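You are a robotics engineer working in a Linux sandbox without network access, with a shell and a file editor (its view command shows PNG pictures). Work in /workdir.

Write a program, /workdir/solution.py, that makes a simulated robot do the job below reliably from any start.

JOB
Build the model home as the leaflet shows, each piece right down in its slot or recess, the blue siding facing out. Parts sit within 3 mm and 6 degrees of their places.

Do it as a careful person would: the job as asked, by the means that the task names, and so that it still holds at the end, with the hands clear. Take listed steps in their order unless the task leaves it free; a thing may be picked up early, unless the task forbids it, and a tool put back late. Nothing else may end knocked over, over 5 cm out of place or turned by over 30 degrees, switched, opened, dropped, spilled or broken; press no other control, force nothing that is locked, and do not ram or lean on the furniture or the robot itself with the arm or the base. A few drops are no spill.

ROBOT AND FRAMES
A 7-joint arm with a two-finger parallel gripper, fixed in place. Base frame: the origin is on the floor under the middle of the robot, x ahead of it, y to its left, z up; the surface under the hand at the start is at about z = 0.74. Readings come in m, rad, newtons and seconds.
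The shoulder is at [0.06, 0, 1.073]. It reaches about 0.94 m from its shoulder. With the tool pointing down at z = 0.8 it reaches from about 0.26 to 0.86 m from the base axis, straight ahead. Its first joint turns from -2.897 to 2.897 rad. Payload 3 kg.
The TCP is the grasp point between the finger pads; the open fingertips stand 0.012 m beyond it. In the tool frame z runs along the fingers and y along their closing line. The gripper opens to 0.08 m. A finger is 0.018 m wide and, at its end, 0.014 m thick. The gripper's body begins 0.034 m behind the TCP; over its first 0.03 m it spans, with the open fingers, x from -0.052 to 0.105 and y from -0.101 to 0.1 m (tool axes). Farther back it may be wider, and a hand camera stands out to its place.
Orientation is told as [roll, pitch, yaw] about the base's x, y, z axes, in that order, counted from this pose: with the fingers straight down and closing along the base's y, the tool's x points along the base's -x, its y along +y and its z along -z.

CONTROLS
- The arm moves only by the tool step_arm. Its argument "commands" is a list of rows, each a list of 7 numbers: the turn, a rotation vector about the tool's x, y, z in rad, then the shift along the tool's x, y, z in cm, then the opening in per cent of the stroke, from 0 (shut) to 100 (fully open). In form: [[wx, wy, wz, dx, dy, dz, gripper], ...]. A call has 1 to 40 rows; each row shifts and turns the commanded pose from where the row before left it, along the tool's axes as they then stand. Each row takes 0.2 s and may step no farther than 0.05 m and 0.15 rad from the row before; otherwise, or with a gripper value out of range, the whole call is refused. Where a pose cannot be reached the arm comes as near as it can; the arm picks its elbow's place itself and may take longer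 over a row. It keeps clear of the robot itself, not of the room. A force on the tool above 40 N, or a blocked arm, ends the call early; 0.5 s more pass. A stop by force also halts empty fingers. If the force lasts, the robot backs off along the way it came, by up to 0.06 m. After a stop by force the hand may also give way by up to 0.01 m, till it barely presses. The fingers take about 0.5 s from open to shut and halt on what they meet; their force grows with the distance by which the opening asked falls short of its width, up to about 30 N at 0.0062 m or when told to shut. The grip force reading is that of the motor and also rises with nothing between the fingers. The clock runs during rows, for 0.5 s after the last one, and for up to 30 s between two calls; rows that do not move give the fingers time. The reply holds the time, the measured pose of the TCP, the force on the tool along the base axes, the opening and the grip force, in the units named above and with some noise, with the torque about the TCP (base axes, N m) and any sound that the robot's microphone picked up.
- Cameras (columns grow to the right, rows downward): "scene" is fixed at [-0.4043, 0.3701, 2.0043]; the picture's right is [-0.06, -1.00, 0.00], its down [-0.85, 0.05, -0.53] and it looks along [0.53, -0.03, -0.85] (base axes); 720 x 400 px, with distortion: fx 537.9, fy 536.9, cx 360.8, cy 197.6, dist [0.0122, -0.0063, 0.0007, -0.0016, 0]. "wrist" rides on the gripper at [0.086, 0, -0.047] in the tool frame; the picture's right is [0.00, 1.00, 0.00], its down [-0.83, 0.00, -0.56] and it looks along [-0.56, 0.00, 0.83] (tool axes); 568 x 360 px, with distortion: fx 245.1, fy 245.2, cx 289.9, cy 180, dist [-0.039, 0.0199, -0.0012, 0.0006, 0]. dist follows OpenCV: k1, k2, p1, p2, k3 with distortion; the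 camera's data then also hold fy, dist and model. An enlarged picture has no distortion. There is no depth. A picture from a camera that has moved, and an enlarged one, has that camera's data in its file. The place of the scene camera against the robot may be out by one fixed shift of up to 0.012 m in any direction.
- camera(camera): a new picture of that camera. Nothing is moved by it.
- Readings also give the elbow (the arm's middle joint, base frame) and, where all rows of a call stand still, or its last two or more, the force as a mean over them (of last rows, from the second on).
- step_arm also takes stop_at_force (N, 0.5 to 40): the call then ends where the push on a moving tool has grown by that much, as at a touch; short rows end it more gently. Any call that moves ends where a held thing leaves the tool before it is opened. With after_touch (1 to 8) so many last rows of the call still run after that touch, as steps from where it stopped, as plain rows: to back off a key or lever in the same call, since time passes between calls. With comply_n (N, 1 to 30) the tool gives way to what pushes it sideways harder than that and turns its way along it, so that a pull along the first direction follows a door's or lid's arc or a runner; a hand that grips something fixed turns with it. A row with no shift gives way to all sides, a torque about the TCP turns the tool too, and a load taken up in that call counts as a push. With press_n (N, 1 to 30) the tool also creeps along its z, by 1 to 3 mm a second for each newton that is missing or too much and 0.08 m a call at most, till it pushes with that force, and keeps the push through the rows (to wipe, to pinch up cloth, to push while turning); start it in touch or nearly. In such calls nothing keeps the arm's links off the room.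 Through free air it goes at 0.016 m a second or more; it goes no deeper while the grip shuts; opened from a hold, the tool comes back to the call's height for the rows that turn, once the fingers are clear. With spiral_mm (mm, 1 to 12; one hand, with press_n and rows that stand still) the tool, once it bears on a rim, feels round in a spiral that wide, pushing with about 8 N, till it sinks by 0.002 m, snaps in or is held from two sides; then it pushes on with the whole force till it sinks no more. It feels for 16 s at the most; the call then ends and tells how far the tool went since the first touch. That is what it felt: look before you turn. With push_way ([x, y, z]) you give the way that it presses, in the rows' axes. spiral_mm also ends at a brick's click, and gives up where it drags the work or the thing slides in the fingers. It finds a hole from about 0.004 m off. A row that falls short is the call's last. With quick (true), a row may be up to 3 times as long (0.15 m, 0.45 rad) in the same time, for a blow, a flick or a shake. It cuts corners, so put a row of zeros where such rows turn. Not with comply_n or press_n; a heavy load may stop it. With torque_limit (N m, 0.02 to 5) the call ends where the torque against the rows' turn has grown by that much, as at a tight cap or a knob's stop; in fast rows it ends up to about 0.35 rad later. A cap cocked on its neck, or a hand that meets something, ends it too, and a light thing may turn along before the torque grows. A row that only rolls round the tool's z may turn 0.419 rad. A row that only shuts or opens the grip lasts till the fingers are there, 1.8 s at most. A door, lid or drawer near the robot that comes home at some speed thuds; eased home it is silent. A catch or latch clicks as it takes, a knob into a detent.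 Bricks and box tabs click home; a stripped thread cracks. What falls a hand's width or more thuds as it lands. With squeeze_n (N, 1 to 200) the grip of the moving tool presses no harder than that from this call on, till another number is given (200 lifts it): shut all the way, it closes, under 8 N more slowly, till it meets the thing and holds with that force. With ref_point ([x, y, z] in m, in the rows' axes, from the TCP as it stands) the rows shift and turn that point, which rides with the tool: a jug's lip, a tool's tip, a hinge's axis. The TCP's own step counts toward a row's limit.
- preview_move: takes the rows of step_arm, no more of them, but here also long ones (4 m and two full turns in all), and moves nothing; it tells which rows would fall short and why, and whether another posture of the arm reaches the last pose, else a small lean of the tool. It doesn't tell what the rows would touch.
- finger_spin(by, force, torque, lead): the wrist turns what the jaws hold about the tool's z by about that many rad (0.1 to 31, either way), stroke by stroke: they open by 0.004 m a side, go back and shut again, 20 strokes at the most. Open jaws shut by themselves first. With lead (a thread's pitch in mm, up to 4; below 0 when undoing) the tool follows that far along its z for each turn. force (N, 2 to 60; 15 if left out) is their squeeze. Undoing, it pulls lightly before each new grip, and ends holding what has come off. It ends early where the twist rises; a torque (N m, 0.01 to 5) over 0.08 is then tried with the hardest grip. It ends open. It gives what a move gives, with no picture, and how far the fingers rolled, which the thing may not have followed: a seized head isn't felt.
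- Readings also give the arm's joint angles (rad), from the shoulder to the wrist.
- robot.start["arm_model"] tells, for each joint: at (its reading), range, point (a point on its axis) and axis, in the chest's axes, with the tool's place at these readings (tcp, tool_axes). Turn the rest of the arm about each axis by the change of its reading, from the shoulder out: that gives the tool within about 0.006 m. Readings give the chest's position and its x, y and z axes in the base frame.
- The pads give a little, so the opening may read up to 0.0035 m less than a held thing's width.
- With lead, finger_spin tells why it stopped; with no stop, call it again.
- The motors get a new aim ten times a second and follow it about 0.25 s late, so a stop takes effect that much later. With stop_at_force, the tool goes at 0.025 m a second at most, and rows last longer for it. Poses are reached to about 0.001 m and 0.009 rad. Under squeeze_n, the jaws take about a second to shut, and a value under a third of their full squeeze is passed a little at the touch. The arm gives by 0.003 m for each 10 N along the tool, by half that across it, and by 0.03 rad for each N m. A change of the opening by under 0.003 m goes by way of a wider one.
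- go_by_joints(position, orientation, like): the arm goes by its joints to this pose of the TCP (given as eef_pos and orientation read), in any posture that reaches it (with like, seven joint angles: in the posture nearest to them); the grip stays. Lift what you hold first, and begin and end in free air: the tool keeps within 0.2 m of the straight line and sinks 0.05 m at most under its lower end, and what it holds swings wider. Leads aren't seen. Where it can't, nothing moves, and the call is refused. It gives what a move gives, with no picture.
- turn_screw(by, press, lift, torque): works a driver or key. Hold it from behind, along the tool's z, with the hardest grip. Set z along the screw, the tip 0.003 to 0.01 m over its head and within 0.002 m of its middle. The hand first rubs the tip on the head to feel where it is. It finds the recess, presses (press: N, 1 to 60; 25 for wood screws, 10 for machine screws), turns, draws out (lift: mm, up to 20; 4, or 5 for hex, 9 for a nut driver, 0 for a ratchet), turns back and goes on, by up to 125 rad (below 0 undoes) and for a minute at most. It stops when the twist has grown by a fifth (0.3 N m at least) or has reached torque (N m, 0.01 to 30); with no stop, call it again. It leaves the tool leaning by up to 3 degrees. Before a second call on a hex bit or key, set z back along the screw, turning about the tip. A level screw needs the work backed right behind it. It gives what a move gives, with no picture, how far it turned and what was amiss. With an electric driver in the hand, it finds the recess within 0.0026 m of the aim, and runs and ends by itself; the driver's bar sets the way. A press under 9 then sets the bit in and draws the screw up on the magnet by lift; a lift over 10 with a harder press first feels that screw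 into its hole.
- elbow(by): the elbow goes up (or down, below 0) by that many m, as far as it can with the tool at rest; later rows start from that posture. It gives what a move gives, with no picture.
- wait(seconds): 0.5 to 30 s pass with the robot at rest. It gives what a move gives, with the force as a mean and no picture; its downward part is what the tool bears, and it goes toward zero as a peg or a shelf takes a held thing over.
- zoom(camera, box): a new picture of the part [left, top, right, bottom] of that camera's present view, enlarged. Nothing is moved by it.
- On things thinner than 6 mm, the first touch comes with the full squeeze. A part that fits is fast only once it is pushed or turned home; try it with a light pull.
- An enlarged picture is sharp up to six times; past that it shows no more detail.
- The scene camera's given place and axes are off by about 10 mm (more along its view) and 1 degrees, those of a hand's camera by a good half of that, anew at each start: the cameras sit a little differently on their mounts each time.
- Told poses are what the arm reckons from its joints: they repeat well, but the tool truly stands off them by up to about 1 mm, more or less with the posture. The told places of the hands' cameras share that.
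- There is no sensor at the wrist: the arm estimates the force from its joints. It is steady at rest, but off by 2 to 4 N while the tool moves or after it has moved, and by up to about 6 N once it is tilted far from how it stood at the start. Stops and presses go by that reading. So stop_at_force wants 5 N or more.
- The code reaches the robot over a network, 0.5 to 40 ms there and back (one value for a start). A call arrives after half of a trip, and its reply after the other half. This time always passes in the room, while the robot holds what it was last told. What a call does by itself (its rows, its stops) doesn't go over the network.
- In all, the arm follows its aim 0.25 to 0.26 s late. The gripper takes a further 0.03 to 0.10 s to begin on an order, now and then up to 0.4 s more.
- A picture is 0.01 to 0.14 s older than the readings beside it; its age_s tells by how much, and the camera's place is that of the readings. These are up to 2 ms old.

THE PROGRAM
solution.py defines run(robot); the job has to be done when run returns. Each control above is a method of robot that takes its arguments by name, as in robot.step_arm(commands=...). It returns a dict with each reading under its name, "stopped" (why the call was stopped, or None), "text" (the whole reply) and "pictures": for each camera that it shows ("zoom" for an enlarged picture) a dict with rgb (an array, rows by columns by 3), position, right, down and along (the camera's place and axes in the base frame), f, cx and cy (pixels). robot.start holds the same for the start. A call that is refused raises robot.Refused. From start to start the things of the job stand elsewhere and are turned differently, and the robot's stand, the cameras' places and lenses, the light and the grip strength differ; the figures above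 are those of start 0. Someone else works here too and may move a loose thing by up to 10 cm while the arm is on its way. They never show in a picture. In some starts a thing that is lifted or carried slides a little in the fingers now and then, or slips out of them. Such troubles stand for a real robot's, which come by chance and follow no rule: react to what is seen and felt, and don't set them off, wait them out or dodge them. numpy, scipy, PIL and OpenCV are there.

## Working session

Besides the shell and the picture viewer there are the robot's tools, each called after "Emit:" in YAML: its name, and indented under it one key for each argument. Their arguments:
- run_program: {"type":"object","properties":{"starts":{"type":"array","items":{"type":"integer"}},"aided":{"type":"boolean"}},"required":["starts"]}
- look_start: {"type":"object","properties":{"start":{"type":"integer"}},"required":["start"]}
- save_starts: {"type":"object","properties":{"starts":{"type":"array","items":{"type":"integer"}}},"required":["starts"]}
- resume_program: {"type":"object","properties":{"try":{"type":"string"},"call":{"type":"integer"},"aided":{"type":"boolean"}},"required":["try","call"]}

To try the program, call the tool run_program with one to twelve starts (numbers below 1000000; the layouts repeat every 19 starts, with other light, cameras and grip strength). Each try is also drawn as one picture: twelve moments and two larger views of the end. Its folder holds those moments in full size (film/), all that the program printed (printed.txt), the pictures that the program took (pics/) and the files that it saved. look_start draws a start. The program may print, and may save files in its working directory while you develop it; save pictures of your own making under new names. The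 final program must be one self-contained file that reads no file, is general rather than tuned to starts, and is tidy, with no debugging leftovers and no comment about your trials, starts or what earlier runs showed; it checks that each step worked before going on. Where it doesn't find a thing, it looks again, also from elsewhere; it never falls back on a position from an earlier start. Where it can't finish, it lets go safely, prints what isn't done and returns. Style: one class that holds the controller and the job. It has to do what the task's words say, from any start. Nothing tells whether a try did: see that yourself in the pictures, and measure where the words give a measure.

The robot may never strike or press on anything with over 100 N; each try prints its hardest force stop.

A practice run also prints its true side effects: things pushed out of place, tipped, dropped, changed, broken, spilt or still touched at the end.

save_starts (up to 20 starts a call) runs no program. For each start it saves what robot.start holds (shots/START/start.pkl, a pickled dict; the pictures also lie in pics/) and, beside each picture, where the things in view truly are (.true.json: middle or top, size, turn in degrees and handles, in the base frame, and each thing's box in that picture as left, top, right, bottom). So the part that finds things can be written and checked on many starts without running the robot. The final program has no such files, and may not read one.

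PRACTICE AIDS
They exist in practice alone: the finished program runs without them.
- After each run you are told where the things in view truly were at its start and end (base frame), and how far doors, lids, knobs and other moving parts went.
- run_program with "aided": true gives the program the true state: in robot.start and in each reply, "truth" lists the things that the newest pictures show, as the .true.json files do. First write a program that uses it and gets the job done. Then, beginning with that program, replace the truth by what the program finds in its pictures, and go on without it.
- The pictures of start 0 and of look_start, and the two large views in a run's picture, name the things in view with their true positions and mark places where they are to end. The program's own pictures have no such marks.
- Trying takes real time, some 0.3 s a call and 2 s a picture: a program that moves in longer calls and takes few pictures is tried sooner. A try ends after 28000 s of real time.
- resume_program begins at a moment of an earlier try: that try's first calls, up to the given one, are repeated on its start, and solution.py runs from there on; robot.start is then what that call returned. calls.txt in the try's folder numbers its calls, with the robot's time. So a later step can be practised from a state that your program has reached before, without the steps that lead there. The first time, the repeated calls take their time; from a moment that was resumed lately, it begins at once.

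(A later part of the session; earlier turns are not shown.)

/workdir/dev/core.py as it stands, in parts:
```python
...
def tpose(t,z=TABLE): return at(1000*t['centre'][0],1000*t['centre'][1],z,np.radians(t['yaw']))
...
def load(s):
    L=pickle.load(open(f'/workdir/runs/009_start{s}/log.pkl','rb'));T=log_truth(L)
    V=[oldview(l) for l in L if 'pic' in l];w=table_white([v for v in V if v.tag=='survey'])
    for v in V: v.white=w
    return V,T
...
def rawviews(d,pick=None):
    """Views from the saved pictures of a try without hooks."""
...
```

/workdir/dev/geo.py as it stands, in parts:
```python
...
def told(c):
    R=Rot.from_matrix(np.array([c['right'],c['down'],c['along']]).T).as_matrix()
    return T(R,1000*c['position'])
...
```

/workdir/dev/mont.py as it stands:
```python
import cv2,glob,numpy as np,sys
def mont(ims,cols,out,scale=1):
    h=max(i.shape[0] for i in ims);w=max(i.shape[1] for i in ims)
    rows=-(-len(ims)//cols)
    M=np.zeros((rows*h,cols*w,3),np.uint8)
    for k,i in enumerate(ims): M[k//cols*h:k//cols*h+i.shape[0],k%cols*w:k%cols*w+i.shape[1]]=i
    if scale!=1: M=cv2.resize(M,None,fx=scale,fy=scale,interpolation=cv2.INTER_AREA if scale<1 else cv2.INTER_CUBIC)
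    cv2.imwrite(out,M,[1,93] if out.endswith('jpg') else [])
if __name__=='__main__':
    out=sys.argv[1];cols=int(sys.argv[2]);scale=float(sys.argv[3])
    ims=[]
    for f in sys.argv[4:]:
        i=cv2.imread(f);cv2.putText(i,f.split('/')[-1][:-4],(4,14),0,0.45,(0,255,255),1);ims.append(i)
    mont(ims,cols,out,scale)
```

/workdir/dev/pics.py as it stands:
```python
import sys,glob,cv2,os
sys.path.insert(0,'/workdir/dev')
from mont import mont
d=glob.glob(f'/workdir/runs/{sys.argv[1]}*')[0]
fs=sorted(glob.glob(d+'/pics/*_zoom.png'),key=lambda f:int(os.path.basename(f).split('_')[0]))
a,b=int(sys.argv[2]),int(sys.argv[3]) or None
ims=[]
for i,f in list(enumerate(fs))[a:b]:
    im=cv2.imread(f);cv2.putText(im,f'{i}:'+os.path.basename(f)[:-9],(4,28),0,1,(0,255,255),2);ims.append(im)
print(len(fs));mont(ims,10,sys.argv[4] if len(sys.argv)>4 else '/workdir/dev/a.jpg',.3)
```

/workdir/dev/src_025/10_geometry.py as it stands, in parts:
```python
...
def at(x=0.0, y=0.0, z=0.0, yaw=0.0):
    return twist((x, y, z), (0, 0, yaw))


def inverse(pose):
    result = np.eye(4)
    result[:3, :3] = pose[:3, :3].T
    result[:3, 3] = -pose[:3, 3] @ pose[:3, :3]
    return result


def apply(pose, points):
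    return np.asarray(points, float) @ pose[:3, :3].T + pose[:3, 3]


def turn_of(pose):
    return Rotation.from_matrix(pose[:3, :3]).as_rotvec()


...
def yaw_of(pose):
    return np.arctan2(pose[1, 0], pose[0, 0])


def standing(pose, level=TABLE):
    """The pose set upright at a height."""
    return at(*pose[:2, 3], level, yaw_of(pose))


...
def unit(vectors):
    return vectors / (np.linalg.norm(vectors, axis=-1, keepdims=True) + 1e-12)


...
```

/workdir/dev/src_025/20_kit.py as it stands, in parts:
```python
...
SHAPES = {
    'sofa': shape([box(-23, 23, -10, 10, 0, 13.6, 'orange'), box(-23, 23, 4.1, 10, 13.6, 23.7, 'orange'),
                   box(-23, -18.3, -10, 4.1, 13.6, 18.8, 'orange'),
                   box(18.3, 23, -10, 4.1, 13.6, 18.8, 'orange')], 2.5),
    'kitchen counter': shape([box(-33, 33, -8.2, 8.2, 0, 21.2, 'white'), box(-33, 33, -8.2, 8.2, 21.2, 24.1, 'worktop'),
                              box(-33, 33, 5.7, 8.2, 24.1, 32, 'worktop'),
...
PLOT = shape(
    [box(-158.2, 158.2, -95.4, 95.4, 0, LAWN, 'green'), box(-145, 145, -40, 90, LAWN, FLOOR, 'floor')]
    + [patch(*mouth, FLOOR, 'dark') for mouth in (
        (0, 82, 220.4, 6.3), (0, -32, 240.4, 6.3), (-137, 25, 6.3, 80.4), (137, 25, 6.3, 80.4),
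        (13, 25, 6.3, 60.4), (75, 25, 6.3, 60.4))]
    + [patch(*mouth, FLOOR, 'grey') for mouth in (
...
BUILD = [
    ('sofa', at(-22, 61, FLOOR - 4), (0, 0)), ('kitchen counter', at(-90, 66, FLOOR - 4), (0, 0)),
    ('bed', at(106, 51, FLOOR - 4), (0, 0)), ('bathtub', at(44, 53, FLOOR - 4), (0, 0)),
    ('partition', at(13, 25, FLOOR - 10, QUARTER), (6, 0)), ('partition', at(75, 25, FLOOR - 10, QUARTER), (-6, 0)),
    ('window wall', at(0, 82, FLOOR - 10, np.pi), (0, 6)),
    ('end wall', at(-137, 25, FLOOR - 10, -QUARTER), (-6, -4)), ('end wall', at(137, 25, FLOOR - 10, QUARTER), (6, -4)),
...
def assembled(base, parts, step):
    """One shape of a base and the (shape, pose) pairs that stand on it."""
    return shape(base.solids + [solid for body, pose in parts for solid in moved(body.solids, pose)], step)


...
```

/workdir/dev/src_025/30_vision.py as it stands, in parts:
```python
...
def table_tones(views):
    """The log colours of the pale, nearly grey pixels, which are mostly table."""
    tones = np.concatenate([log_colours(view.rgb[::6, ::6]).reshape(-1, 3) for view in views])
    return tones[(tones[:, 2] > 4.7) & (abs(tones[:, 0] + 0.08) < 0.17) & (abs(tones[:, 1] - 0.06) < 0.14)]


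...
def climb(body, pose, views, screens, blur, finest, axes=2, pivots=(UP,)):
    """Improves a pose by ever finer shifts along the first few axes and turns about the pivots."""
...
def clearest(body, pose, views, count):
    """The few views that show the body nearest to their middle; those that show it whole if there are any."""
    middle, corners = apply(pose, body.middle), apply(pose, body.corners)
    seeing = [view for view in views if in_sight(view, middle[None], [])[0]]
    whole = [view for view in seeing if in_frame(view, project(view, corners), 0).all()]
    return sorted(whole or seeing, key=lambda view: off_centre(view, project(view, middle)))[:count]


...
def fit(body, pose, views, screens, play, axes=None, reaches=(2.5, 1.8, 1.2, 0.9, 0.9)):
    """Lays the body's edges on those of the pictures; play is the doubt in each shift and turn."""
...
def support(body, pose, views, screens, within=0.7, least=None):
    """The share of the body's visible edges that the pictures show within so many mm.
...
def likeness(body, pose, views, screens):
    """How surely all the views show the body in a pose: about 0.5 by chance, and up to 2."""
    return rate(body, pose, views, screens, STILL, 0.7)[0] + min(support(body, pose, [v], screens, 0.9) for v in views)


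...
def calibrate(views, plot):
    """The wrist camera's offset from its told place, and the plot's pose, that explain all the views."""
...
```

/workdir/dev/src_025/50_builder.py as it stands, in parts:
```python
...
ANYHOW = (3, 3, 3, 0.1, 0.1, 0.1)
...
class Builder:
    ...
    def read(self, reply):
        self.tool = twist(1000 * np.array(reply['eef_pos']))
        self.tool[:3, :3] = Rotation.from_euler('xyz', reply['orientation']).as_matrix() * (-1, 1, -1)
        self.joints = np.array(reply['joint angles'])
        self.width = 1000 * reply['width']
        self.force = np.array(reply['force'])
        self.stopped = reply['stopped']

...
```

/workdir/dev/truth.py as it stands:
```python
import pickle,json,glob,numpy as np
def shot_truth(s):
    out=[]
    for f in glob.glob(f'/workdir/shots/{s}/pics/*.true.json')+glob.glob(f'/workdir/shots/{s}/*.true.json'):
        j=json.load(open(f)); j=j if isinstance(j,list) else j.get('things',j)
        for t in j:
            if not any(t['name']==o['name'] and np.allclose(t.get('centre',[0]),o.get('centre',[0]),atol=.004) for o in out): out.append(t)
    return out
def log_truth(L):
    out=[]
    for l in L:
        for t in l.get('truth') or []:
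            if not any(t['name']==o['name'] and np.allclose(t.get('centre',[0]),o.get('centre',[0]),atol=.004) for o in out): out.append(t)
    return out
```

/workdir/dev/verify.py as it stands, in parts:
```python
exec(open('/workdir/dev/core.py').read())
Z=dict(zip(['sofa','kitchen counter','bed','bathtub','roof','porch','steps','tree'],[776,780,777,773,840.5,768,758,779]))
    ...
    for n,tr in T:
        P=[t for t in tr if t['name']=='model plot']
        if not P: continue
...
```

```bash
cd /workdir; export OMP_NUM_THREADS=1; cat > /tmp/t8.py <<'EOF'
exec(open('/workdir/dev/core.py').read())
for s in map(int,sys.argv[1:]):
    V=rawviews(f'026_start{s}')
    w=np.float32(np.median(table_tones(V[:10]),0))
    for v in V: v.white=w
    t=[t for t in json.load(open(f'/workdir/shots/{s%19}/pics/000_scene.true.json'))['things'] if t['name']=='model plot'][0]
    best=None
    for flip in (0,np.pi):
        guess=tpose(t)@at(yaw=flip)
        for k in (12,14):
            close=V[k:k+5]+clearest(PLOT,guess,V[:10],2)
            for v in V: v.camera=v.told
            m,p,u=calibrate(close,guess)
            for v in close: v.camera=v.told@m
            sc=support(PLOT,p,close,[],least=25)
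            if best is None or sc>best[0]: best=(sc,m,p,u)
    sc,mount,plot,used=best
    for v in V: v.camera=v.told@mount
    print(s,'plot',plot[:3,3],'%.1f'%np.degrees(yaw_of(plot)),'support %.2f'%sc,used,flush=True)
    ims=[];last=0;placed=[]
    for step,(name,home,_) in enumerate(BUILD):
        b=SHAPES[name];mid=apply(plot@home,b.middle);dist=190+.6*b.radius;c=[]
        for i,v in enumerate(V):
            if i<=max(last,16): continue
            ray=unit(v.camera[:3,:3]@np.r_[(np.array([284,180])-v.centre)/v.focal,1]);d=mid-v.camera[:3,3]
            if np.linalg.norm(np.cross(ray,d))<(14 if b.radius<60 else 45) and min(abs(np.linalg.norm(d)-dist-f) for f in (0,70,150))<12: c.append(i)
        pairs=[(a,a+1) for a in c if a+1 in c]
        house=assembled(PLOT,placed,5);res=[]
        for pr in pairs:
            vs=[V[i] for i in pr];scr=[(b,plot@home)]
            full=assembled(PLOT,placed+[(b,home)],5)
            pl=fit(full,climb(full,plot,vs,[],3,.75),vs,[],(2,2,.3,.0015,.0015,.01),reaches=(1.8,1.2,.9,.9))
            if support(full,pl,vs,[],least=25)<.4: pl=plot
            q=fit(b,pl@home,vs,[(house,pl)],ANYHOW,reaches=(1.8,1.5,1.2,.9,.9));lk=likeness(b,q,vs,[(house,pl)])
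            res.append((lk,pr,pl,q))
            if lk>1.2: break
        if res:
            lk,pr,pl,q=max(res,key=lambda r:r[0]);off=inverse(pl@home)@q;last=pr[1];plot=standing(pl)
            print('  %-16s'%name,pr,'like %.2f'%lk,'off',(apply(off,b.middle)-b.middle).round(1),'turn %.1f'%np.degrees(np.linalg.norm(turn_of(off))),flush=True)
            im=V[pr[0]].rgb[...,::-1].copy();cv2.putText(im,f'{s} {pr[0]} {name}',(4,26),0,.9,(0,255,255),2);ims.append(im)
        else:
            print('  %-16s'%name,'no pair',c);ims.append(np.zeros((360,568,3),np.uint8))
        placed.append((b,home))
    mont(ims,5,f'/tmp/ins_{s}.jpg',.55)
EOF
(timeout 550 python3 /tmp/t8.py 186 187 189 190 191 192 > /tmp/o1.txt 2>&1 &) ; timeout 550 python3 /tmp/t8.py 193 194 195 196 197 > /tmp/o2.txt 2>&1; sleep 20; cat /tmp/o1.txt /tmp/o2.txt
```

```text
186 plot [631.2  -41.23 740.  ] -92.7 support 0.86 5
  sofa             (25, 26) like 1.83 off [-0.1  0.2 -0.6] turn 2.1
  kitchen counter  (36, 37) like 1.58 off [-0.  -0.  -0.4] turn 0.6
  bed              (54, 55) like 1.86 off [-0.1  0.1 -0.5] turn 0.9
  bathtub          (65, 66) like 1.80 off [ 0.  -0.1  0.1] turn 1.3
  partition        (76, 77) like 1.66 off [-0.1  0.   0.6] turn 0.2
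  partition        (87, 88) like 1.64 off [-0.3 -0.1  0.4] turn 0.3
  window wall      (98, 99) like 1.65 off [0.2 0.1 0.6] turn 0.2
  end wall         (109, 110) like 1.68 off [-0.3  0.   0.8] turn 0.3
  end wall         (120, 121) like 1.69 off [-0.3  0.2 -0.1] turn 0.6
  door wall        (131, 132) like 1.60 off [-1.1 -0.8  1.6] turn 0.6
  roof             (142, 143) like 1.64 off [-0.1 -0.5  0.8] turn 0.2
  porch            (153, 154) like 1.78 off [ 0.  -0.2  0. ] turn 0.9
  steps            (169, 170) like 1.85 off [0.2 0.3 0.3] turn 0.7
  tree             (180, 181) like 1.68 off [-0.4  0.2  0.7] turn 1.0
  tree             (196, 197) like 1.67 off [-0.  -0.1  0.6] turn 0.6
187 plot [352.82 449.61 740.  ] -132.1 support 0.81 7
  sofa             (25, 26) like 1.78 off [-0.1 -0.  -0.6] turn 0.7
  kitchen counter  (36, 37) like 1.63 off [0.2 0.  0.5] turn 0.9
  bed              (47, 48) like 1.80 off [-0.2 -0.  -0.5] turn 1.3
  bathtub          (58, 59) like 1.76 off [0.2 0.1 1.3] turn 1.0
  partition        (69, 70) like 1.88 off [-0.1  0.   1.6] turn 0.2
  partition        (80, 81) like 1.86 off [ 0.3 -0.2  0.8] turn 0.1
  window wall      (91, 92) like 1.78 off [-0.  -0.1  0.3] turn 0.3
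  end wall         (102, 103) like 1.77 off [ 0.6  0.2 -0. ] turn 0.6
  end wall         (113, 114) like 1.76 off [-0.3 -0.1  1.1] turn 0.4
  door wall        (124, 125) like 1.77 off [-0.4 -0.1  0.6] turn 0.2
  roof             (135, 136) like 1.56 off [-0.2 -0.2  0.4] turn 0.5
  porch            (151, 152) like 1.86 off [ 0.   0.1 -0.5] turn 0.9
  steps            (167, 168) like 1.85 off [0.3 0.3 0.3] turn 0.7
  tree             (178, 179) like 1.67 off [0.1 0.3 0.7] turn 1.4
  tree             (189, 190) like 1.59 off [-0.  -0.   1.1] turn 2.1
189 plot [677.66 -64.43 740.  ] -90.3 support 0.81 6
  sofa             (25, 26) like 1.83 off [ 0.5  0.4 -1.1] turn 0.3
  kitchen counter  (36, 37) like 1.59 off [ 0.  -0.5 -0.1] turn 1.3
  bed              (47, 48) like 1.90 off [-0.2  0.3 -0.5] turn 1.7
  bathtub          (58, 59) like 1.79 off [ 0.   0.3 -0.3] turn 1.5
  partition        (69, 70) like 1.62 off [-0.2 -0.  -1.1] turn 0.2
  partition        (80, 81) like 1.59 off [ 0.  -0.3 -0.4] turn 0.3
  window wall      (91, 92) like 1.51 off [ 0.9  0.2 -0.5] turn 1.0
  end wall         (102, 103) like 1.76 off [ 0.  -0.  -0.4] turn 0.3
  end wall         (113, 114) like 1.62 off [-0.1 -0.4 -1.5] turn 0.3
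  door wall        (124, 125) like 1.60 off [-0.  -0.5 -0.4] turn 0.8
  roof             (135, 136) like 1.63 off [ 0.1  0.2 -0.3] turn 0.4
  porch            (146, 147) like 1.77 off [ 0.  -0.1 -0.3] turn 0.8
  steps            (157, 158) like 1.83 off [-0.6  0.2 -1. ] turn 2.0
  tree             (168, 169) like 1.64 off [-0.1 -0.   0.3] turn 0.4
  tree             (179, 180) like 1.64 off [0.  0.2 0. ] turn 0.2
190 plot [398.36 366.34 740.  ] 142.4 support 0.84 5
  sofa             (58, 59) like 1.60 off [ 0.3 -0.4 -1. ] turn 0.5
  kitchen counter  (69, 70) like 1.63 off [-0.6  0.2  1.7] turn 1.2
  bed              (84, 85) like 1.87 off [-0.7  0.4  0.7] turn 1.6
  bathtub          (95, 96) like 1.79 off [0.2 0.1 1.4] turn 0.9
  partition        (108, 109) like 1.73 off [ 0.6 -0.1  2.1] turn 0.2
  partition        (119, 120) like 1.87 off [ 0.3 -0.1  0.8] turn 0.1
  window wall      (130, 131) like 1.72 off [-0.7 -0.5  1. ] turn 0.9
  end wall         (141, 142) like 1.66 off [-0.2  0.2  2.1] turn 0.2
  end wall         (152, 153) like 1.77 off [1.  0.2 1. ] turn 0.2
  door wall        (163, 164) like 1.79 off [-0.1  0.1  0.3] turn 0.5
  roof             (174, 175) like 1.64 off [-0.   0.   0.5] turn 0.3
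  porch            (185, 186) like 1.32 off [-0.2 -0.2 -0.4] turn 0.3
  steps            (196, 197) like 1.71 off [ 1.1  0.  -1. ] turn 0.5
  tree             (207, 208) like 1.60 off [0.2 0.6 1.3] turn 2.4
  tree             (218, 219) like 1.65 off [-0.   0.6  1.4] turn 1.6
191 plot [405.73 480.98 740.  ] -42.4 support 0.75 4
  sofa             (25, 26) like 1.83 off [-0.1  0.4 -3.2] turn 0.5
  kitchen counter  (36, 37) like 1.39 off [-0.1 -0.3  0.4] turn 0.7
  bed              (47, 48) like 1.91 off [ 0.2  0.4 -2.8] turn 1.3
  bathtub          (58, 59) like 1.80 off [-0.5  0.4 -2. ] turn 2.4
  partition        (74, 75) like 1.71 off [ 0.8 -0.  -1.2] turn 0.3
  partition        (85, 86) like 1.42 off [-0.1  0.2 -3.1] turn 0.5
  window wall      (96, 97) like 1.49 off [ 0.5  0.2 -1.2] turn 0.8
  end wall         (107, 108) like 1.77 off [-1.  -0.2 -1.7] turn 0.2
  end wall         (118, 119) like 1.55 off [-0.1 -0.1 -3.1] turn 0.2
  door wall        (129, 130) like 1.57 off [-1.5  0.  -4. ] turn 1.5
  roof             (149, 150) like 1.67 off [ 0.1  0.1 -0.5] turn 0.2
  porch            (160, 161) like 1.60 off [ 0.3  0.2 -2. ] turn 0.9
  steps            (177, 178) like 1.43 off [-0.2 -0.   0.2] turn 0.3
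  tree             (188, 189) like 1.67 off [ 0.2  1.1 -1.8] turn 0.7
  tree             (199, 200) like 1.61 off [-0.2  0.7 -3. ] turn 1.4
192 plot [476.77 430.58 740.  ] -44.9 support 0.84 6
  sofa             (25, 26) like 1.83 off [ 0.4  0.2 -0.3] turn 0.5
  kitchen counter  (36, 37) like 1.65 off [-0.2 -0.2 -0.1] turn 0.3
  bed              (47, 48) like 1.93 off [ 0.3  0.  -0.2] turn 0.5
  bathtub          (58, 59) like 1.78 off [0.3 0.2 0.1] turn 1.2
  partition        (74, 75) like 1.72 off [ 0.1 -0.   0.5] turn 0.1
  partition        (92, 93) like 1.72 off [-0.4 -0.1  0.4] turn 0.1
  window wall      (103, 104) like 1.77 off [ 0.4  0.7 -0.5] turn 1.5
  end wall         (114, 115) like 1.76 off [-0.   0.2  0. ] turn 0.4
  end wall         (125, 126) like 1.73 off [-0.   0.2  0.8] turn 0.3
  door wall        (136, 137) like 1.80 off [ 0.  -0.4  0.2] turn 0.7
  roof             (147, 148) like 1.73 off [-0.2  0.3  0.4] turn 0.3
  porch            (158, 159) like 1.79 off [-0.  -0.   0.1] turn 0.8
  steps            (174, 175) like 1.84 off [-0.1  0.2 -0.3] turn 1.0
  tree             (211, 212) like 1.68 off [ 0.4 -0.   0.9] turn 1.2
  tree             (222, 223) like 1.71 off [-0.1 -0.6  0.7] turn 0.2
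193 plot [450.07 336.09 740.  ] -44.5 support 0.81 7
  sofa             (25, 26) like 1.25 off [ 0.5  0.4 -0.6] turn 1.6
  kitchen counter  (36, 37) like 1.02 off [-0.7  0.5 -1.5] turn 2.8
  bed              (47, 48) like 1.73 off [-0.2  0.1  0.7] turn 2.2
  bathtub          (58, 59) like 1.61 off [-0.1  0.3  2.8] turn 0.8
  partition        (77, 78) like 1.54 off [ 0.8 -0.   3.1] turn 0.3
  partition        (91, 92) like 1.52 off [0.7 0.1 3.6] turn 0.6
  window wall      (102, 103) like 1.69 off [-0.3 -0.6 -1.2] turn 0.5
  end wall         (113, 114) like 1.73 off [ 0.9  0.1 -0.4] turn 0.4
  end wall         (126, 127) like 1.58 off [0.3 0.2 3.3] turn 0.2
  door wall        (137, 138) like 1.70 off [ 0.1 -0.2 -0.9] turn 1.2
  roof             (148, 149) like 1.68 off [-0.4  0.3  0.4] turn 0.7
  porch            (159, 160) like 1.24 off [ 0.7  0.1 -1.3] turn 1.0
  steps            (175, 176) like 1.56 off [-0.2  0.4 -1.3] turn 2.4
  tree             (211, 212) like 1.34 off [ 0.1 -0.1  1. ] turn 0.7
  tree             (273, 274) like 1.04 off [-0.4  0.1  1.3] turn 0.7
194 plot [395.   423.66 740.  ] 145.2 support 0.90 5
  sofa             (25, 26) like 1.82 off [-0.  -0.  -0.6] turn 0.4
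  kitchen counter  (36, 37) like 1.63 off [-0.1  0.6  1.7] turn 1.0
  bed              (47, 48) like 1.89 off [-0.2 -0.  -0.7] turn 0.8
  bathtub          (58, 59) like 1.79 off [-0.1 -0.3  0.8] turn 0.2
  partition        (69, 70) like 1.76 off [ 0.2 -0.   0.5] turn 0.2
  partition        (80, 81) like 1.83 off [ 0.2 -0.   1. ] turn 0.2
  window wall      (91, 92) like 1.75 off [-0.4 -0.2  0. ] turn 0.4
  end wall         (102, 103) like 1.65 off [ 0.1 -0.   0.4] turn 0.3
  end wall         (113, 114) like 1.73 off [0.5 0.2 1. ] turn 0.7
  door wall        (128, 129) like 1.79 off [-0.1  0.1  0.1] turn 0.3
  roof             (139, 140) like 1.65 off [ 0.1 -0.3  0.1] turn 0.3
  porch            (150, 151) like 1.90 off [ 0.  -0.   0.2] turn 0.4
  steps            (167, 168) like 1.82 off [-0.   0.   0.2] turn 1.0
  tree             (178, 179) like 1.64 off [-0.   0.4  0.9] turn 0.6
  tree             (189, 190) like 1.60 off [-0.1  0.4  0.6] turn 0.5
195 plot [409.34 527.28 740.  ] -141.4 support 0.81 7
  sofa             (31, 32) like 1.82 off [ 0.   0.  -0.4] turn 2.1
  kitchen counter  (42, 43) like 1.68 off [-0.3  0.2  0.4] turn 0.8
  bed              (53, 54) like 1.93 off [ 0.1  0.2 -0.3] turn 1.3
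  bathtub          (64, 65) like 1.83 off [-0.1 -0.3  0.6] turn 0.5
  partition        (75, 76) like 1.80 off [-0.3  0.1  0.7] turn 0.2
  partition        (86, 87) like 1.79 off [-0.3 -0.3  0.9] turn 0.0
  window wall      (97, 98) like 1.64 off [-0.2 -0.2  0.9] turn 0.2
  end wall         (108, 109) like 1.71 off [-0.5  0.3  1. ] turn 0.5
  end wall         (119, 120) like 1.83 off [ 0.4 -0.3  0.3] turn 0.5
  door wall        (130, 131) like 1.77 off [ 0.   0.  -0.2] turn 0.3
  roof             (141, 142) like 1.53 off [-0.3  0.2  0.4] turn 0.6
  porch            (157, 158) like 1.89 off [-0.  -0.4 -0.4] turn 0.1
  steps            (173, 174) like 1.85 off [0.  0.  0.4] turn 0.6
  tree             (184, 185) like 1.73 off [-0.1  0.2  0.2] turn 0.9
  tree             (195, 196) like 1.59 off [0.  0.  0.3] turn 0.8
196 plot [442.76 475.14 740.  ] -44.3 support 0.74 4
  sofa             (25, 26) like 1.67 off [ 0.   0.3 -0.7] turn 0.9
  kitchen counter  (36, 37) like 1.54 off [ 0.4 -0.  -0.5] turn 0.6
  bed              (47, 48) like 1.63 off [ 0.2  0.1 -0.4] turn 2.7
  bathtub          (58, 59) like 1.24 off [-0.1  0.2  0.1] turn 0.5
  partition        (69, 70) like 1.55 off [ 0.1 -0.1  3.6] turn 0.3
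  partition        (80, 81) like 1.73 off [0.  0.2 0. ] turn 1.0
  window wall      (91, 92) like 1.56 off [ 0.   0.  -1.4] turn 1.5
  end wall         (102, 103) like 1.44 off [ 0.1 -0.1 -2.6] turn 0.4
  end wall         (113, 114) like 1.55 off [-0.1 -0.4 -1.7] turn 0.3
  door wall        (124, 125) like 1.69 off [-0.1 -0.4 -0.2] turn 0.8
  roof             (135, 136) like 1.54 off [ 0.4 -0.4  0.6] turn 0.6
  porch            (146, 147) like 1.68 off [1.  0.  1.8] turn 1.5
  steps            (157, 158) like 1.58 off [-0.   0.  -0.9] turn 1.6
  tree             (168, 169) like 1.61 off [-0.1  1.   1.4] turn 3.5
  tree             (179, 180) like 1.59 off [-0.1 -0.2  1.2] turn 3.3
197 plot [519.38 441.34 740.  ] -41.4 support 0.81 4
  sofa             (25, 26) like 1.81 off [-0.1  0.3 -0.3] turn 1.6
  kitchen counter  (46, 47) like 1.59 off [ 0.3 -0.4  0.8] turn 0.1
  bed              (57, 58) like 1.91 off [-0.4 -0.  -0. ] turn 1.6
  bathtub          (71, 72) like 1.82 off [0.1 0.2 0.6] turn 1.5
  partition        (87, 88) like 1.67 off [-0.3 -0.1  1.2] turn 0.1
  partition        (98, 99) like 1.68 off [ 0.2 -0.1  1.1] turn 0.1
  window wall      (113, 114) like 1.53 off [0.2 0.4 0.5] turn 0.8
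  end wall         (124, 125) like 1.72 off [0.  0.2 0.5] turn 0.3
  end wall         (135, 136) like 1.58 off [0.  0.1 0.3] turn 0.2
  door wall        (146, 147) like 1.59 off [ 0.3 -0.7  0.5] turn 0.9
  roof             (157, 158) like 1.63 off [0.1 0.1 0.2] turn 0.4
  porch            (168, 169) like 1.77 off [-0.  -0.1  0.4] turn 0.4
  steps            (188, 189) like 1.80 off [-0.2  0.3  0.4] turn 2.9
  tree             (199, 200) like 1.67 off [-0.4  0.2  1.1] turn 0.5
  tree             (249, 250) like 1.65 off [-0.2 -0.2  1. ] turn 0.5
```

```bash
cd /workdir; export OMP_NUM_THREADS=1; python3 - <<'EOF'
s=open('/tmp/t8.py').read()
old=s[s.index("            q=fit(b,pl@home"):s.index("            res.append(")]
new='''            vs=[Record(**{**vars(v),'maps':{}}) for v in vs]
            for v in vs:
                e=fit(house,pl,[v],[(b,pl@home)],(3,3,3,.003,.003,.01),reaches=(1.8,1.5,1.2,.9,.9))
                v.camera=pl@inverse(e)@v.camera
            q=fit(b,pl@home,vs,[(house,pl)],ANYHOW,reaches=(1.8,1.5,1.2,.9,.9));lk=likeness(b,q,vs,[(house,pl)])
'''
open('/tmp/t9.py','w').write(s.replace(old,new).replace('/tmp/ins_','/tmp/ins2_'))
EOF
(timeout 550 python3 /tmp/t9.py 191 196 > /tmp/o1.txt 2>&1 &) ; timeout 550 python3 /tmp/t9.py 193 190 > /tmp/o2.txt 2>&1; sleep 10; cat /tmp/o1.txt /tmp/o2.txt; cat runs/026_start188/printed.txt
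```

```text
191 plot [405.73 480.98 740.  ] -42.4 support 0.75 4
  sofa             (25, 26) like 1.82 off [ 0.5  0.5 -0.9] turn 0.8
  kitchen counter  (36, 37) like 1.63 off [-0.1 -0.4 -0.4] turn 0.4
  bed              (47, 48) like 1.90 off [-0.3  0.3 -0.9] turn 0.7
  bathtub          (58, 59) like 1.80 off [-0.5 -0.3 -0.3] turn 1.5
  partition        (74, 75) like 1.56 off [-0.1 -0.1  0.6] turn 0.4
  partition        (85, 86) like 1.64 off [ 0.1  0.  -0. ] turn 0.4
  window wall      (96, 97) like 1.52 off [ 0.3  0.  -0.1] turn 0.2
  end wall         (107, 108) like 1.74 off [-0.1 -0.2 -0.3] turn 0.3
  end wall         (118, 119) like 1.58 off [ 0.1 -0.  -0.1] turn 0.2
  door wall        (129, 130) like 1.63 off [ 0.1  0.1 -0.5] turn 0.7
  roof             (149, 150) like 1.65 off [-1.2  0.6 -0.1] turn 0.4
  porch            (160, 161) like 1.71 off [ 0.3 -0.   0.2] turn 0.8
  steps            (177, 178) like 1.46 off [0.  0.  0.8] turn 1.1
  tree             (188, 189) like 1.67 off [ 0.2  0.7 -0.4] turn 1.6
  tree             (199, 200) like 1.62 off [-0.5  0.6 -2. ] turn 1.0
196 plot [442.76 475.14 740.  ] -44.3 support 0.74 4
  sofa             (25, 26) like 1.83 off [-0.   0.3 -0.7] turn 1.0
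  kitchen counter  (36, 37) like 1.65 off [ 0.1 -0.3 -0.1] turn 0.7
  bed              (47, 48) like 1.92 off [ 0.2  0.2 -0.5] turn 0.9
  bathtub          (58, 59) like 1.81 off [-0.3  0.4  0.1] turn 0.4
  partition        (69, 70) like 1.75 off [ 0.3 -0.1  0.4] turn 0.2
  partition        (80, 81) like 1.71 off [0.  0.  0.2] turn 0.6
  window wall      (91, 92) like 1.56 off [ 0.3  0.  -0.9] turn 1.3
  end wall         (102, 103) like 1.73 off [-0.1  0.1  0.1] turn 0.4
  end wall         (113, 114) like 1.69 off [ 0.1 -0.3 -0.2] turn 0.5
  door wall        (124, 125) like 1.64 off [ 0.9 -0.4  0.5] turn 0.7
  roof             (135, 136) like 1.65 off [-0.  -0.1  0.2] turn 0.3
  porch            (146, 147) like 1.66 off [-0.1  0.1 -0.3] turn 0.4
  steps            (157, 158) like 1.83 off [-0.2 -0.1 -0.4] turn 1.9
  tree             (168, 169) like 1.69 off [-0.3  0.8  0.4] turn 3.2
  tree             (179, 180) like 1.41 off [ 0.7 -0.  -0.2] turn 3.1
193 plot [450.07 336.09 740.  ] -44.5 support 0.81 7
  sofa             (25, 26) like 1.84 off [ 0.3  0.1 -0.8] turn 1.4
  kitchen counter  (36, 37) like 1.58 off [ 0.  -0.8  2. ] turn 0.9
  bed              (47, 48) like 1.91 off [-0.2  0.  -0.3] turn 0.6
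  bathtub          (58, 59) like 1.78 off [-0.1  0.3  0.3] turn 0.6
  partition        (77, 78) like 1.69 off [ 0.4 -0.1  1.5] turn 0.4
  partition        (91, 92) like 1.68 off [ 0.3 -0.   0.9] turn 0.6
  window wall      (102, 103) like 1.77 off [ 0.5 -0.1 -0.5] turn 0.7
  end wall         (113, 114) like 1.77 off [ 0.   0.1 -0. ] turn 0.2
  end wall         (126, 127) like 1.72 off [0.7 0.4 1.1] turn 0.2
  door wall        (137, 138) like 1.76 off [-0.2 -0.  -0. ] turn 0.8
  roof             (148, 149) like 1.69 off [ 0.1  0.4 -0.2] turn 0.6
  porch            (159, 160) like 1.73 off [-1.2 -0.1  2.1] turn 1.6
  steps            (175, 176) like 1.77 off [-0.5  0.2 -0.7] turn 2.6
  tree             (211, 212) like 1.58 off [-0.4 -0.   1. ] turn 2.2
  tree             (273, 274) like 1.66 off [-0.4 -0.8  1.2] turn 0.4
190 plot [398.36 366.34 740.  ] 142.4 support 0.84 5
  sofa             (58, 59) like 1.82 off [ 0.4 -0.3 -0.6] turn 0.3
  kitchen counter  (69, 70) like 1.58 off [-0.5 -0.5 -0. ] turn 0.8
  bed              (84, 85) like 1.88 off [-0.2 -0.4 -0.8] turn 0.9
  bathtub          (95, 96) like 1.78 off [0.3 0.2 0.5] turn 1.2
  partition        (108, 109) like 1.76 off [ 0.2 -0.2  0.6] turn 0.2
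  partition        (119, 120) like 1.87 off [-0.1 -0.1  0.2] turn 0.3
  window wall      (130, 131) like 1.72 off [-0.4 -0.3  0.9] turn 0.9
  end wall         (141, 142) like 1.66 off [0.1 0.3 0.7] turn 0.3
  end wall         (152, 153) like 1.68 off [0.4 0.1 0.5] turn 0.2
  door wall        (163, 164) like 1.79 off [ 0.6 -0.1  0. ] turn 0.3
  roof             (174, 175) like 1.59 off [0.6 0.3 0.4] turn 0.4
  porch            (185, 186) like 1.90 off [ 0.2 -0.2 -0.2] turn 0.2
  steps            (196, 197) like 1.80 off [ 0.3  0.2 -0.4] turn 0.2
  tree             (207, 208) like 1.67 off [0.3 0.1 0.2] turn 0.4
  tree             (218, 219) like 1.35 off [ 0.2  1.  -0.5] turn 1.6
tree: it slipped out of the fingers
Stopped: the tree was not found
Not in place: tree, tree
```

View /tmp/ins_193.jpg

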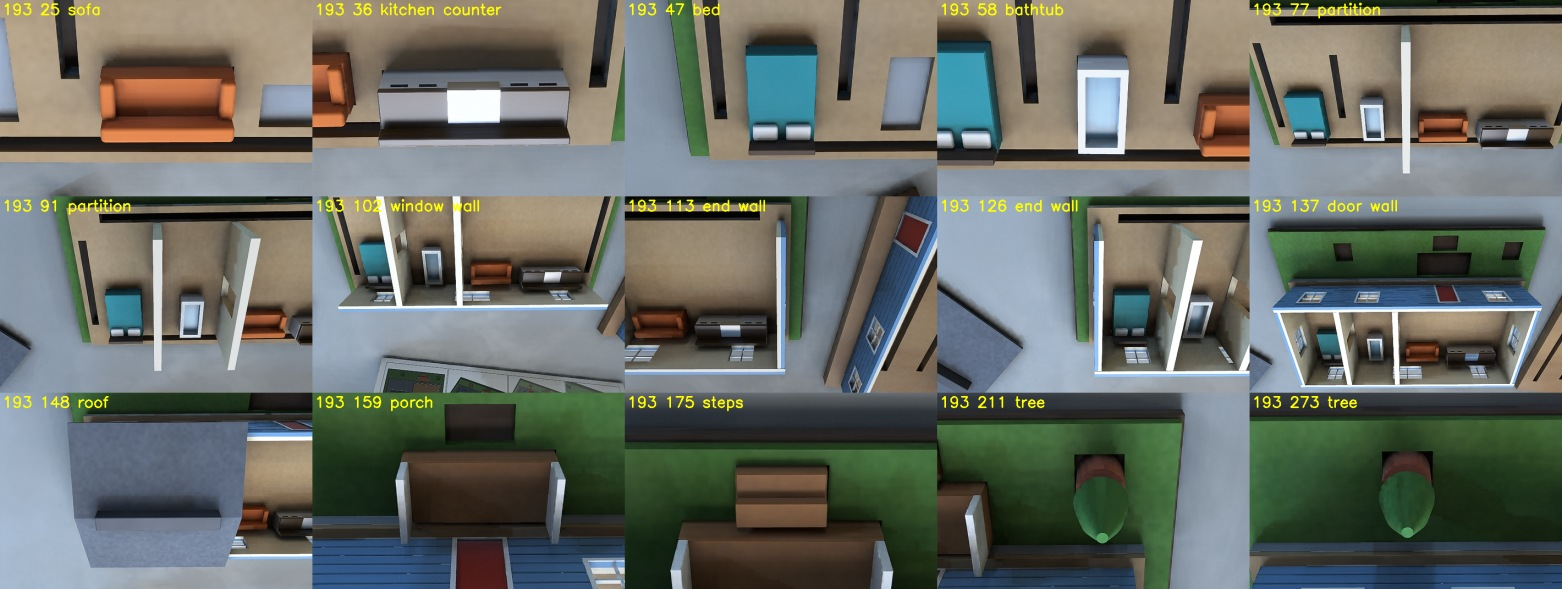

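View /tmp/ins_196.jpg

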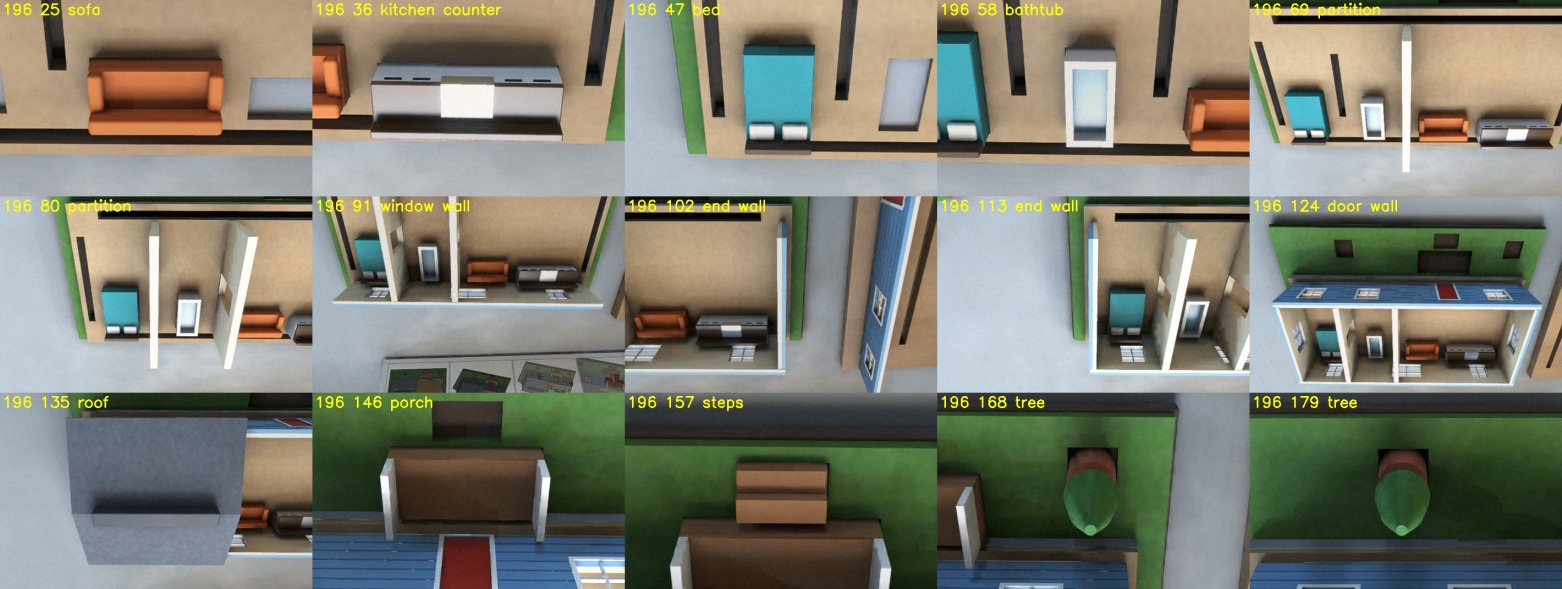

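```bash
cd /workdir; export OMP_NUM_THREADS=1; python3 - <<'EOF'
exec(open('/workdir/dev/core.py').read())
for t in json.load(open('/workdir/shots/17/pics/000_scene.true.json'))['things']: print(t['name'],t['centre'],t['yaw'])
d='/workdir/runs/026_start188'
fs=sorted(glob.glob(d+'/pics/*_zoom.png'),key=lambda f:int(os.path.basename(f).split('_')[0]))
print(len(fs))
for i,f in list(enumerate(fs))[-48:-14]:
    c=json.load(open(f[:-3]+'json'));print(i,os.path.basename(f),np.round(1000*np.array(c['position'])),np.round(c['along'],2),c.get('time_s'))
EOF
tail -95 runs/026_start188/calls.txt | awk '{printf "%s %s %s | ", $1,$2,$4}'; python3 dev/pics.py 026_start188 -45 0
```

```text
model plot [0.353, 0.37, 0.754] -42.0
model door wall [0.143, 0.504, 0.78] 35.0
model window wall [0.119, 0.538, 0.78] 35.0
model end wall [0.009, 0.563, 0.78] 35.0
model end wall [0.132, 0.65, 0.78] 35.0
model partition [0.034, 0.529, 0.78] 35.0
model partition [0.156, 0.615, 0.78] 35.0
model kitchen counter [0.558, 0.076, 0.756] 176.0
model sofa [0.28, 0.215, 0.752] -93.0
model bathtub [0.588, 0.306, 0.749] 137.0
model bed [0.429, 0.133, 0.753] -104.0
model porch [0.628, 0.117, 0.758] 109.0
model steps [0.546, 0.234, 0.748] -7.0
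model tree [0.23, 0.255, 0.769] -2.0
model tree [0.494, 0.013, 0.769] -39.0
model roof [0.723, 0.353, 0.763] 72.0
204
156 547_zoom.png [534. -95. 793.] [ 0.69  0.   -0.72] None
157 554_zoom.png [198. 267. 893.] [ 0.46  0.51 -0.72] None
158 555_zoom.png [198. 267. 893.] [ 0.46  0.51 -0.72] None
159 558_zoom.png [198. 267. 823.] [ 0.46  0.51 -0.72] None
160 559_zoom.png [198. 267. 823.] [ 0.46  0.51 -0.72] None
161 570_zoom.png [216. 277. 939.] [ 0.37  0.42 -0.83] None
162 572_zoom.png [325. 291. 939.] [-0.42  0.37 -0.83] None
163 573_zoom.png [325. 291. 939.] [-0.42  0.37 -0.83] None
164 575_zoom.png [222. 172. 958.] [ 0.07  0.56 -0.83] None
165 580_zoom.png [147. 260. 958.] [ 0.56 -0.08 -0.83] None
166 584_zoom.png [225. 193. 911.] [ 0.02  0.24 -0.97] None
167 588_zoom.png [225. 193. 850.] [ 0.02  0.24 -0.97] None
168 594_zoom.png [161. 336. 975.] [ 0.38  0.42 -0.83] None
169 596_zoom.png [275. 348. 974.] [-0.42  0.38 -0.83] None
170 598_zoom.png [ 162.  256. 1130.] [ 0.2   0.52 -0.83] None
171 601_zoom.png [147. 330. 956.] [ 0.49  0.27 -0.83] None
172 603_zoom.png [260. 306. 956.] [-0.28  0.49 -0.83] None
173 605_zoom.png [355. 345. 968.] [-0.45  0.34 -0.82] None
174 607_zoom.png [242. 322. 968.] [ 0.34  0.45 -0.83] None
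175 609_zoom.png [201. 326. 975.] [-0.    0.56 -0.83] None
176 611_zoom.png [115. 402. 975.] [ 0.56  0.   -0.83] None
177 614_zoom.png [ 149.  127. 1114.] [ 0.31  0.47 -0.83] None
178 617_zoom.png [149. 324. 956.] [ 0.49  0.28 -0.83] None
179 619_zoom.png [263. 301. 956.] [-0.29  0.48 -0.83] None
180 621_zoom.png [206. 268. 957.] [ 0.46  0.32 -0.83] None
181 623_zoom.png [320. 254. 956.] [-0.32  0.46 -0.83] None
182 626_zoom.png [221. 274. 949.] [ 0.19  0.53 -0.83] None
183 628_zoom.png [165. 375. 948.] [ 0.53 -0.19 -0.83] None
184 630_zoom.png [297. 190. 956.] [ 0.45  0.33 -0.83] None
185 632_zoom.png [412. 180. 956.] [-0.33  0.45 -0.83] None
186 636_zoom.png [154. 224. 958.] [ 0.53  0.18 -0.83] None
187 638_zoom.png [261. 180. 959.] [-0.18  0.53 -0.83] None
188 644_zoom.png [  28.  354. 1263.] [-0.04  0.38 -0.92] None
189 645_zoom.png [  28.  354. 1263.] [-0.04  0.38 -0.92] None
524 795.9 zoom | 525 798.8 go_by_joints | 526 798.8 zoom | 527 800.6 go_by_joints | 528 802.3 go_by_joints | 529 804.2 step_arm | 530 804.2 zoom | 531 806.9 go_by_joints | 532 808.3 go_by_joints | 533 809.2 step_arm | 534 809.2 zoom | 535 810.2 step_arm | 536 813.1 step_arm | 537 814.2 step_arm | 538 814.3 zoom | 539 816.0 step_arm | 540 817.2 step_arm | 541 819.6 go_by_joints | 542 820.4 step_arm | 543 823.7 go_by_joints | 544 823.7 zoom | 545 826.5 go_by_joints | 546 826.6 zoom | 547 832.0 go_by_joints | 548 832.0 zoom | 549 834.7 go_by_joints | 550 834.7 zoom | 551 837.7 go_by_joints | 552 837.8 zoom | 553 842.4 go_by_joints | 554 842.4 zoom | 555 845.3 go_by_joints | 556 845.3 zoom | 557 849.5 go_by_joints | 558 849.5 zoom | 559 852.4 go_by_joints | 560 852.4 zoom | 561 857.5 go_by_joints | 562 859.0 go_by_joints | 563 859.0 zoom | 564 861.9 go_by_joints | 565 863.4 go_by_joints | 566 863.4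 zoom | 567 866.3 go_by_joints | 568 866.3 zoom | 569 871.9 go_by_joints | 570 871.9 zoom | 571 874.8 go_by_joints | 572 874.8 zoom | 573 879.9 go_by_joints | 574 880.0 zoom | 575 882.8 go_by_joints | 576 882.8 zoom | 577 889.1 go_by_joints | 578 889.1 zoom | 579 892.0 go_by_joints | 580 892.0 zoom | 581 897.3 go_by_joints | 582 900.0 step_arm | 583 900.1 zoom | 584 902.8 go_by_joints | 585 902.9 zoom | 586 907.5 step_arm | 587 910.2 step_arm | 588 911.8 go_by_joints | 589 913.2 go_by_joints | 590 914.6 go_by_joints | 591 914.6 zoom | 592 914.6 zoom | 593 916.3 go_by_joints | 594 916.4 zoom | 595 916.4 zoom | 596 918.7 go_by_joints | 597 918.7 zoom | 598 918.7 zoom | 599 920.3 go_by_joints | 600 920.3 zoom | 601 920.4 zoom | 602 922.0 go_by_joints | 603 922.0 zoom | 604 922.0 zoom | 605 932.7 go_by_joints | 606 934.2 go_by_joints | 607 934.2 zoom | 608 937.1 go_by_joints | 609 937.1 zoom | 610 943.6 go_by_joints | 611 943.7 zoom | 612 946.5 go_by_joints | 613 946.5 zoom | 614 952.8 go_by_joints | 615 952.8 zoom | 616 955.7 go_by_joints | 617 955.7 zoom | 618 961.4 step_arm | 204
```

View /workdir/runs/026_start188/film.png

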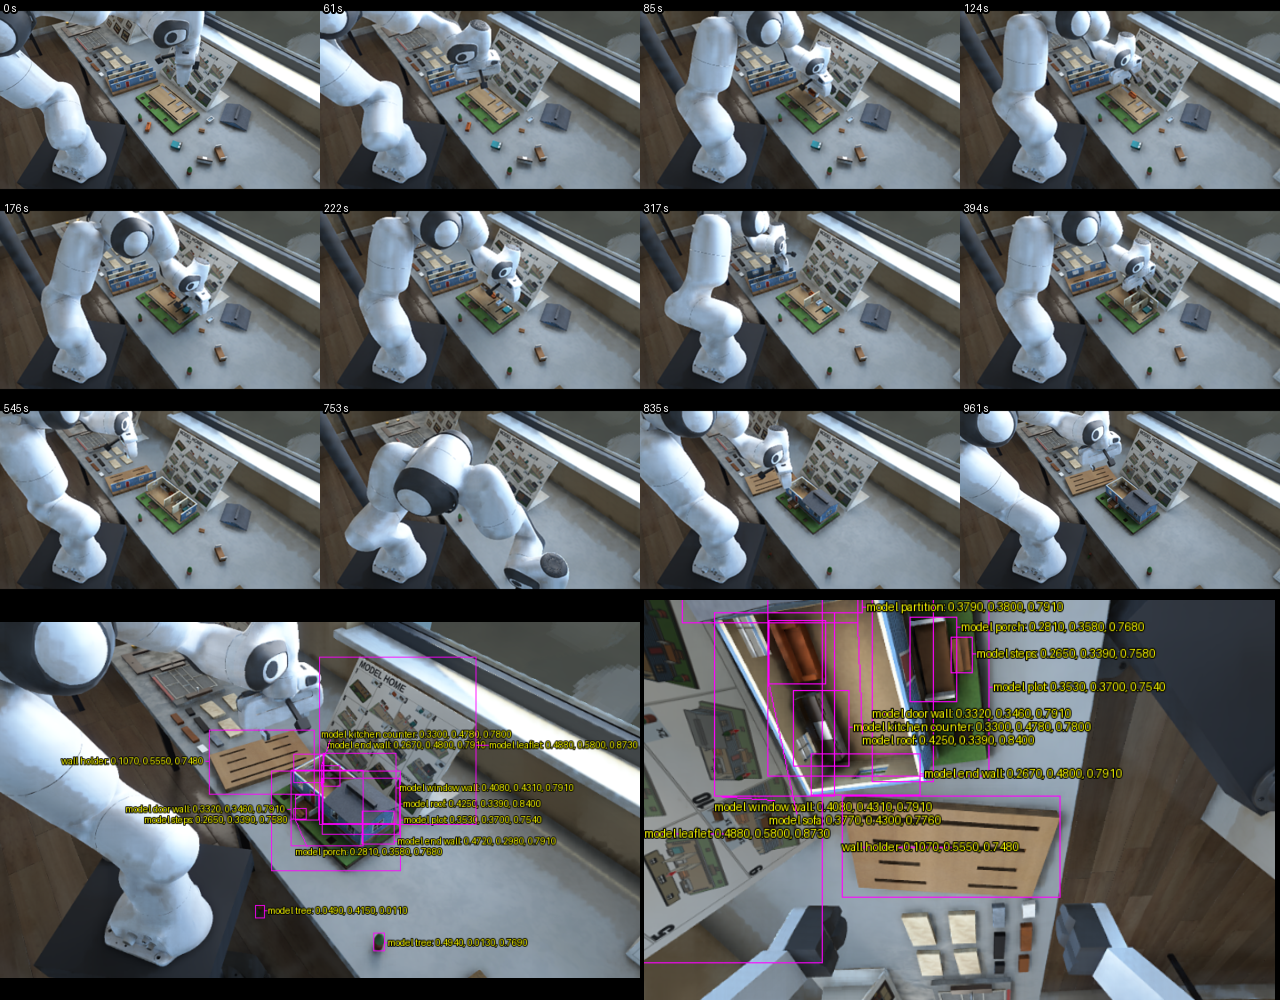

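```bash
cd /workdir; cmp solution.py runs/026_start197/solution.py && echo "identical to the tried file"; python3 -m py_compile solution.py && echo compiles; grep -nE "open\(|pickle|truth|\.note\(|imwrite|imread|time\.sleep|start ?[0-9]" solution.py; grep -nE "^(import|from|class) " solution.py; grep -n "print(" solution.py; rm -rf __pycache__; for d in runs/026_*; do echo "== $d"; cut -c1-110 $d/printed.txt; done
```

```text
identical to the tried file
compiles
7:import functools
8:import itertools
9:from types import SimpleNamespace as Record
11:import cv2
12:import numpy as np
13:from scipy.ndimage import gaussian_filter1d
14:from scipy.optimize import least_squares
15:from scipy.spatial import ConvexHull
16:from scipy.spatial.transform import Rotation
1046:class Setback(Exception):
1050:class Impasse(Exception):
1062:class Builder:
1918:                print(f'{piece.name}: {setback}')
1942:        print('Not in place: ' + ', '.join(missing) if missing else 'The model home is built.')
1950:        print(f'Stopped: {trouble}')
== runs/026_start186
bed: the arm was stopped on its way (the held thing left the tool; the commanded pose is now the measured one)
The model home is built.
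== runs/026_start187
The model home is built.
== runs/026_start188
tree: it slipped out of the fingers
Stopped: the tree was not found
Not in place: tree, tree
== runs/026_start189
The model home is built.
== runs/026_start190
sofa: the arm was stopped on its way (the held thing left the tool; the commanded pose is now the measured one
sofa: the fingers missed it
bed: the arm was stopped on its way (the held thing left the tool; the commanded pose is now the measured one)
The model home is built.
== runs/026_start191
The model home is built.
== runs/026_start192
partition: it met something above its place
tree: the arm was stopped on its way (the held thing left the tool; the commanded pose is now the measured one
The model home is built.
== runs/026_start193
partition: the hand met something
partition: it has moved
tree: it has moved
The model home is built.
== runs/026_start194
steps: it has moved
The model home is built.
== runs/026_start195
sofa: it has moved
The model home is built.
== runs/026_start196
The model home is built.
== runs/026_start197
kitchen counter: it slipped out of the fingers
kitchen counter: the arm was stopped on its way (the held thing left the tool; the commanded pose is now the m
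steps: it slipped out of the fingers
tree: the arm was stopped on its way (the held thing left the tool; the commanded pose is now the measured one
The model home is built.
```

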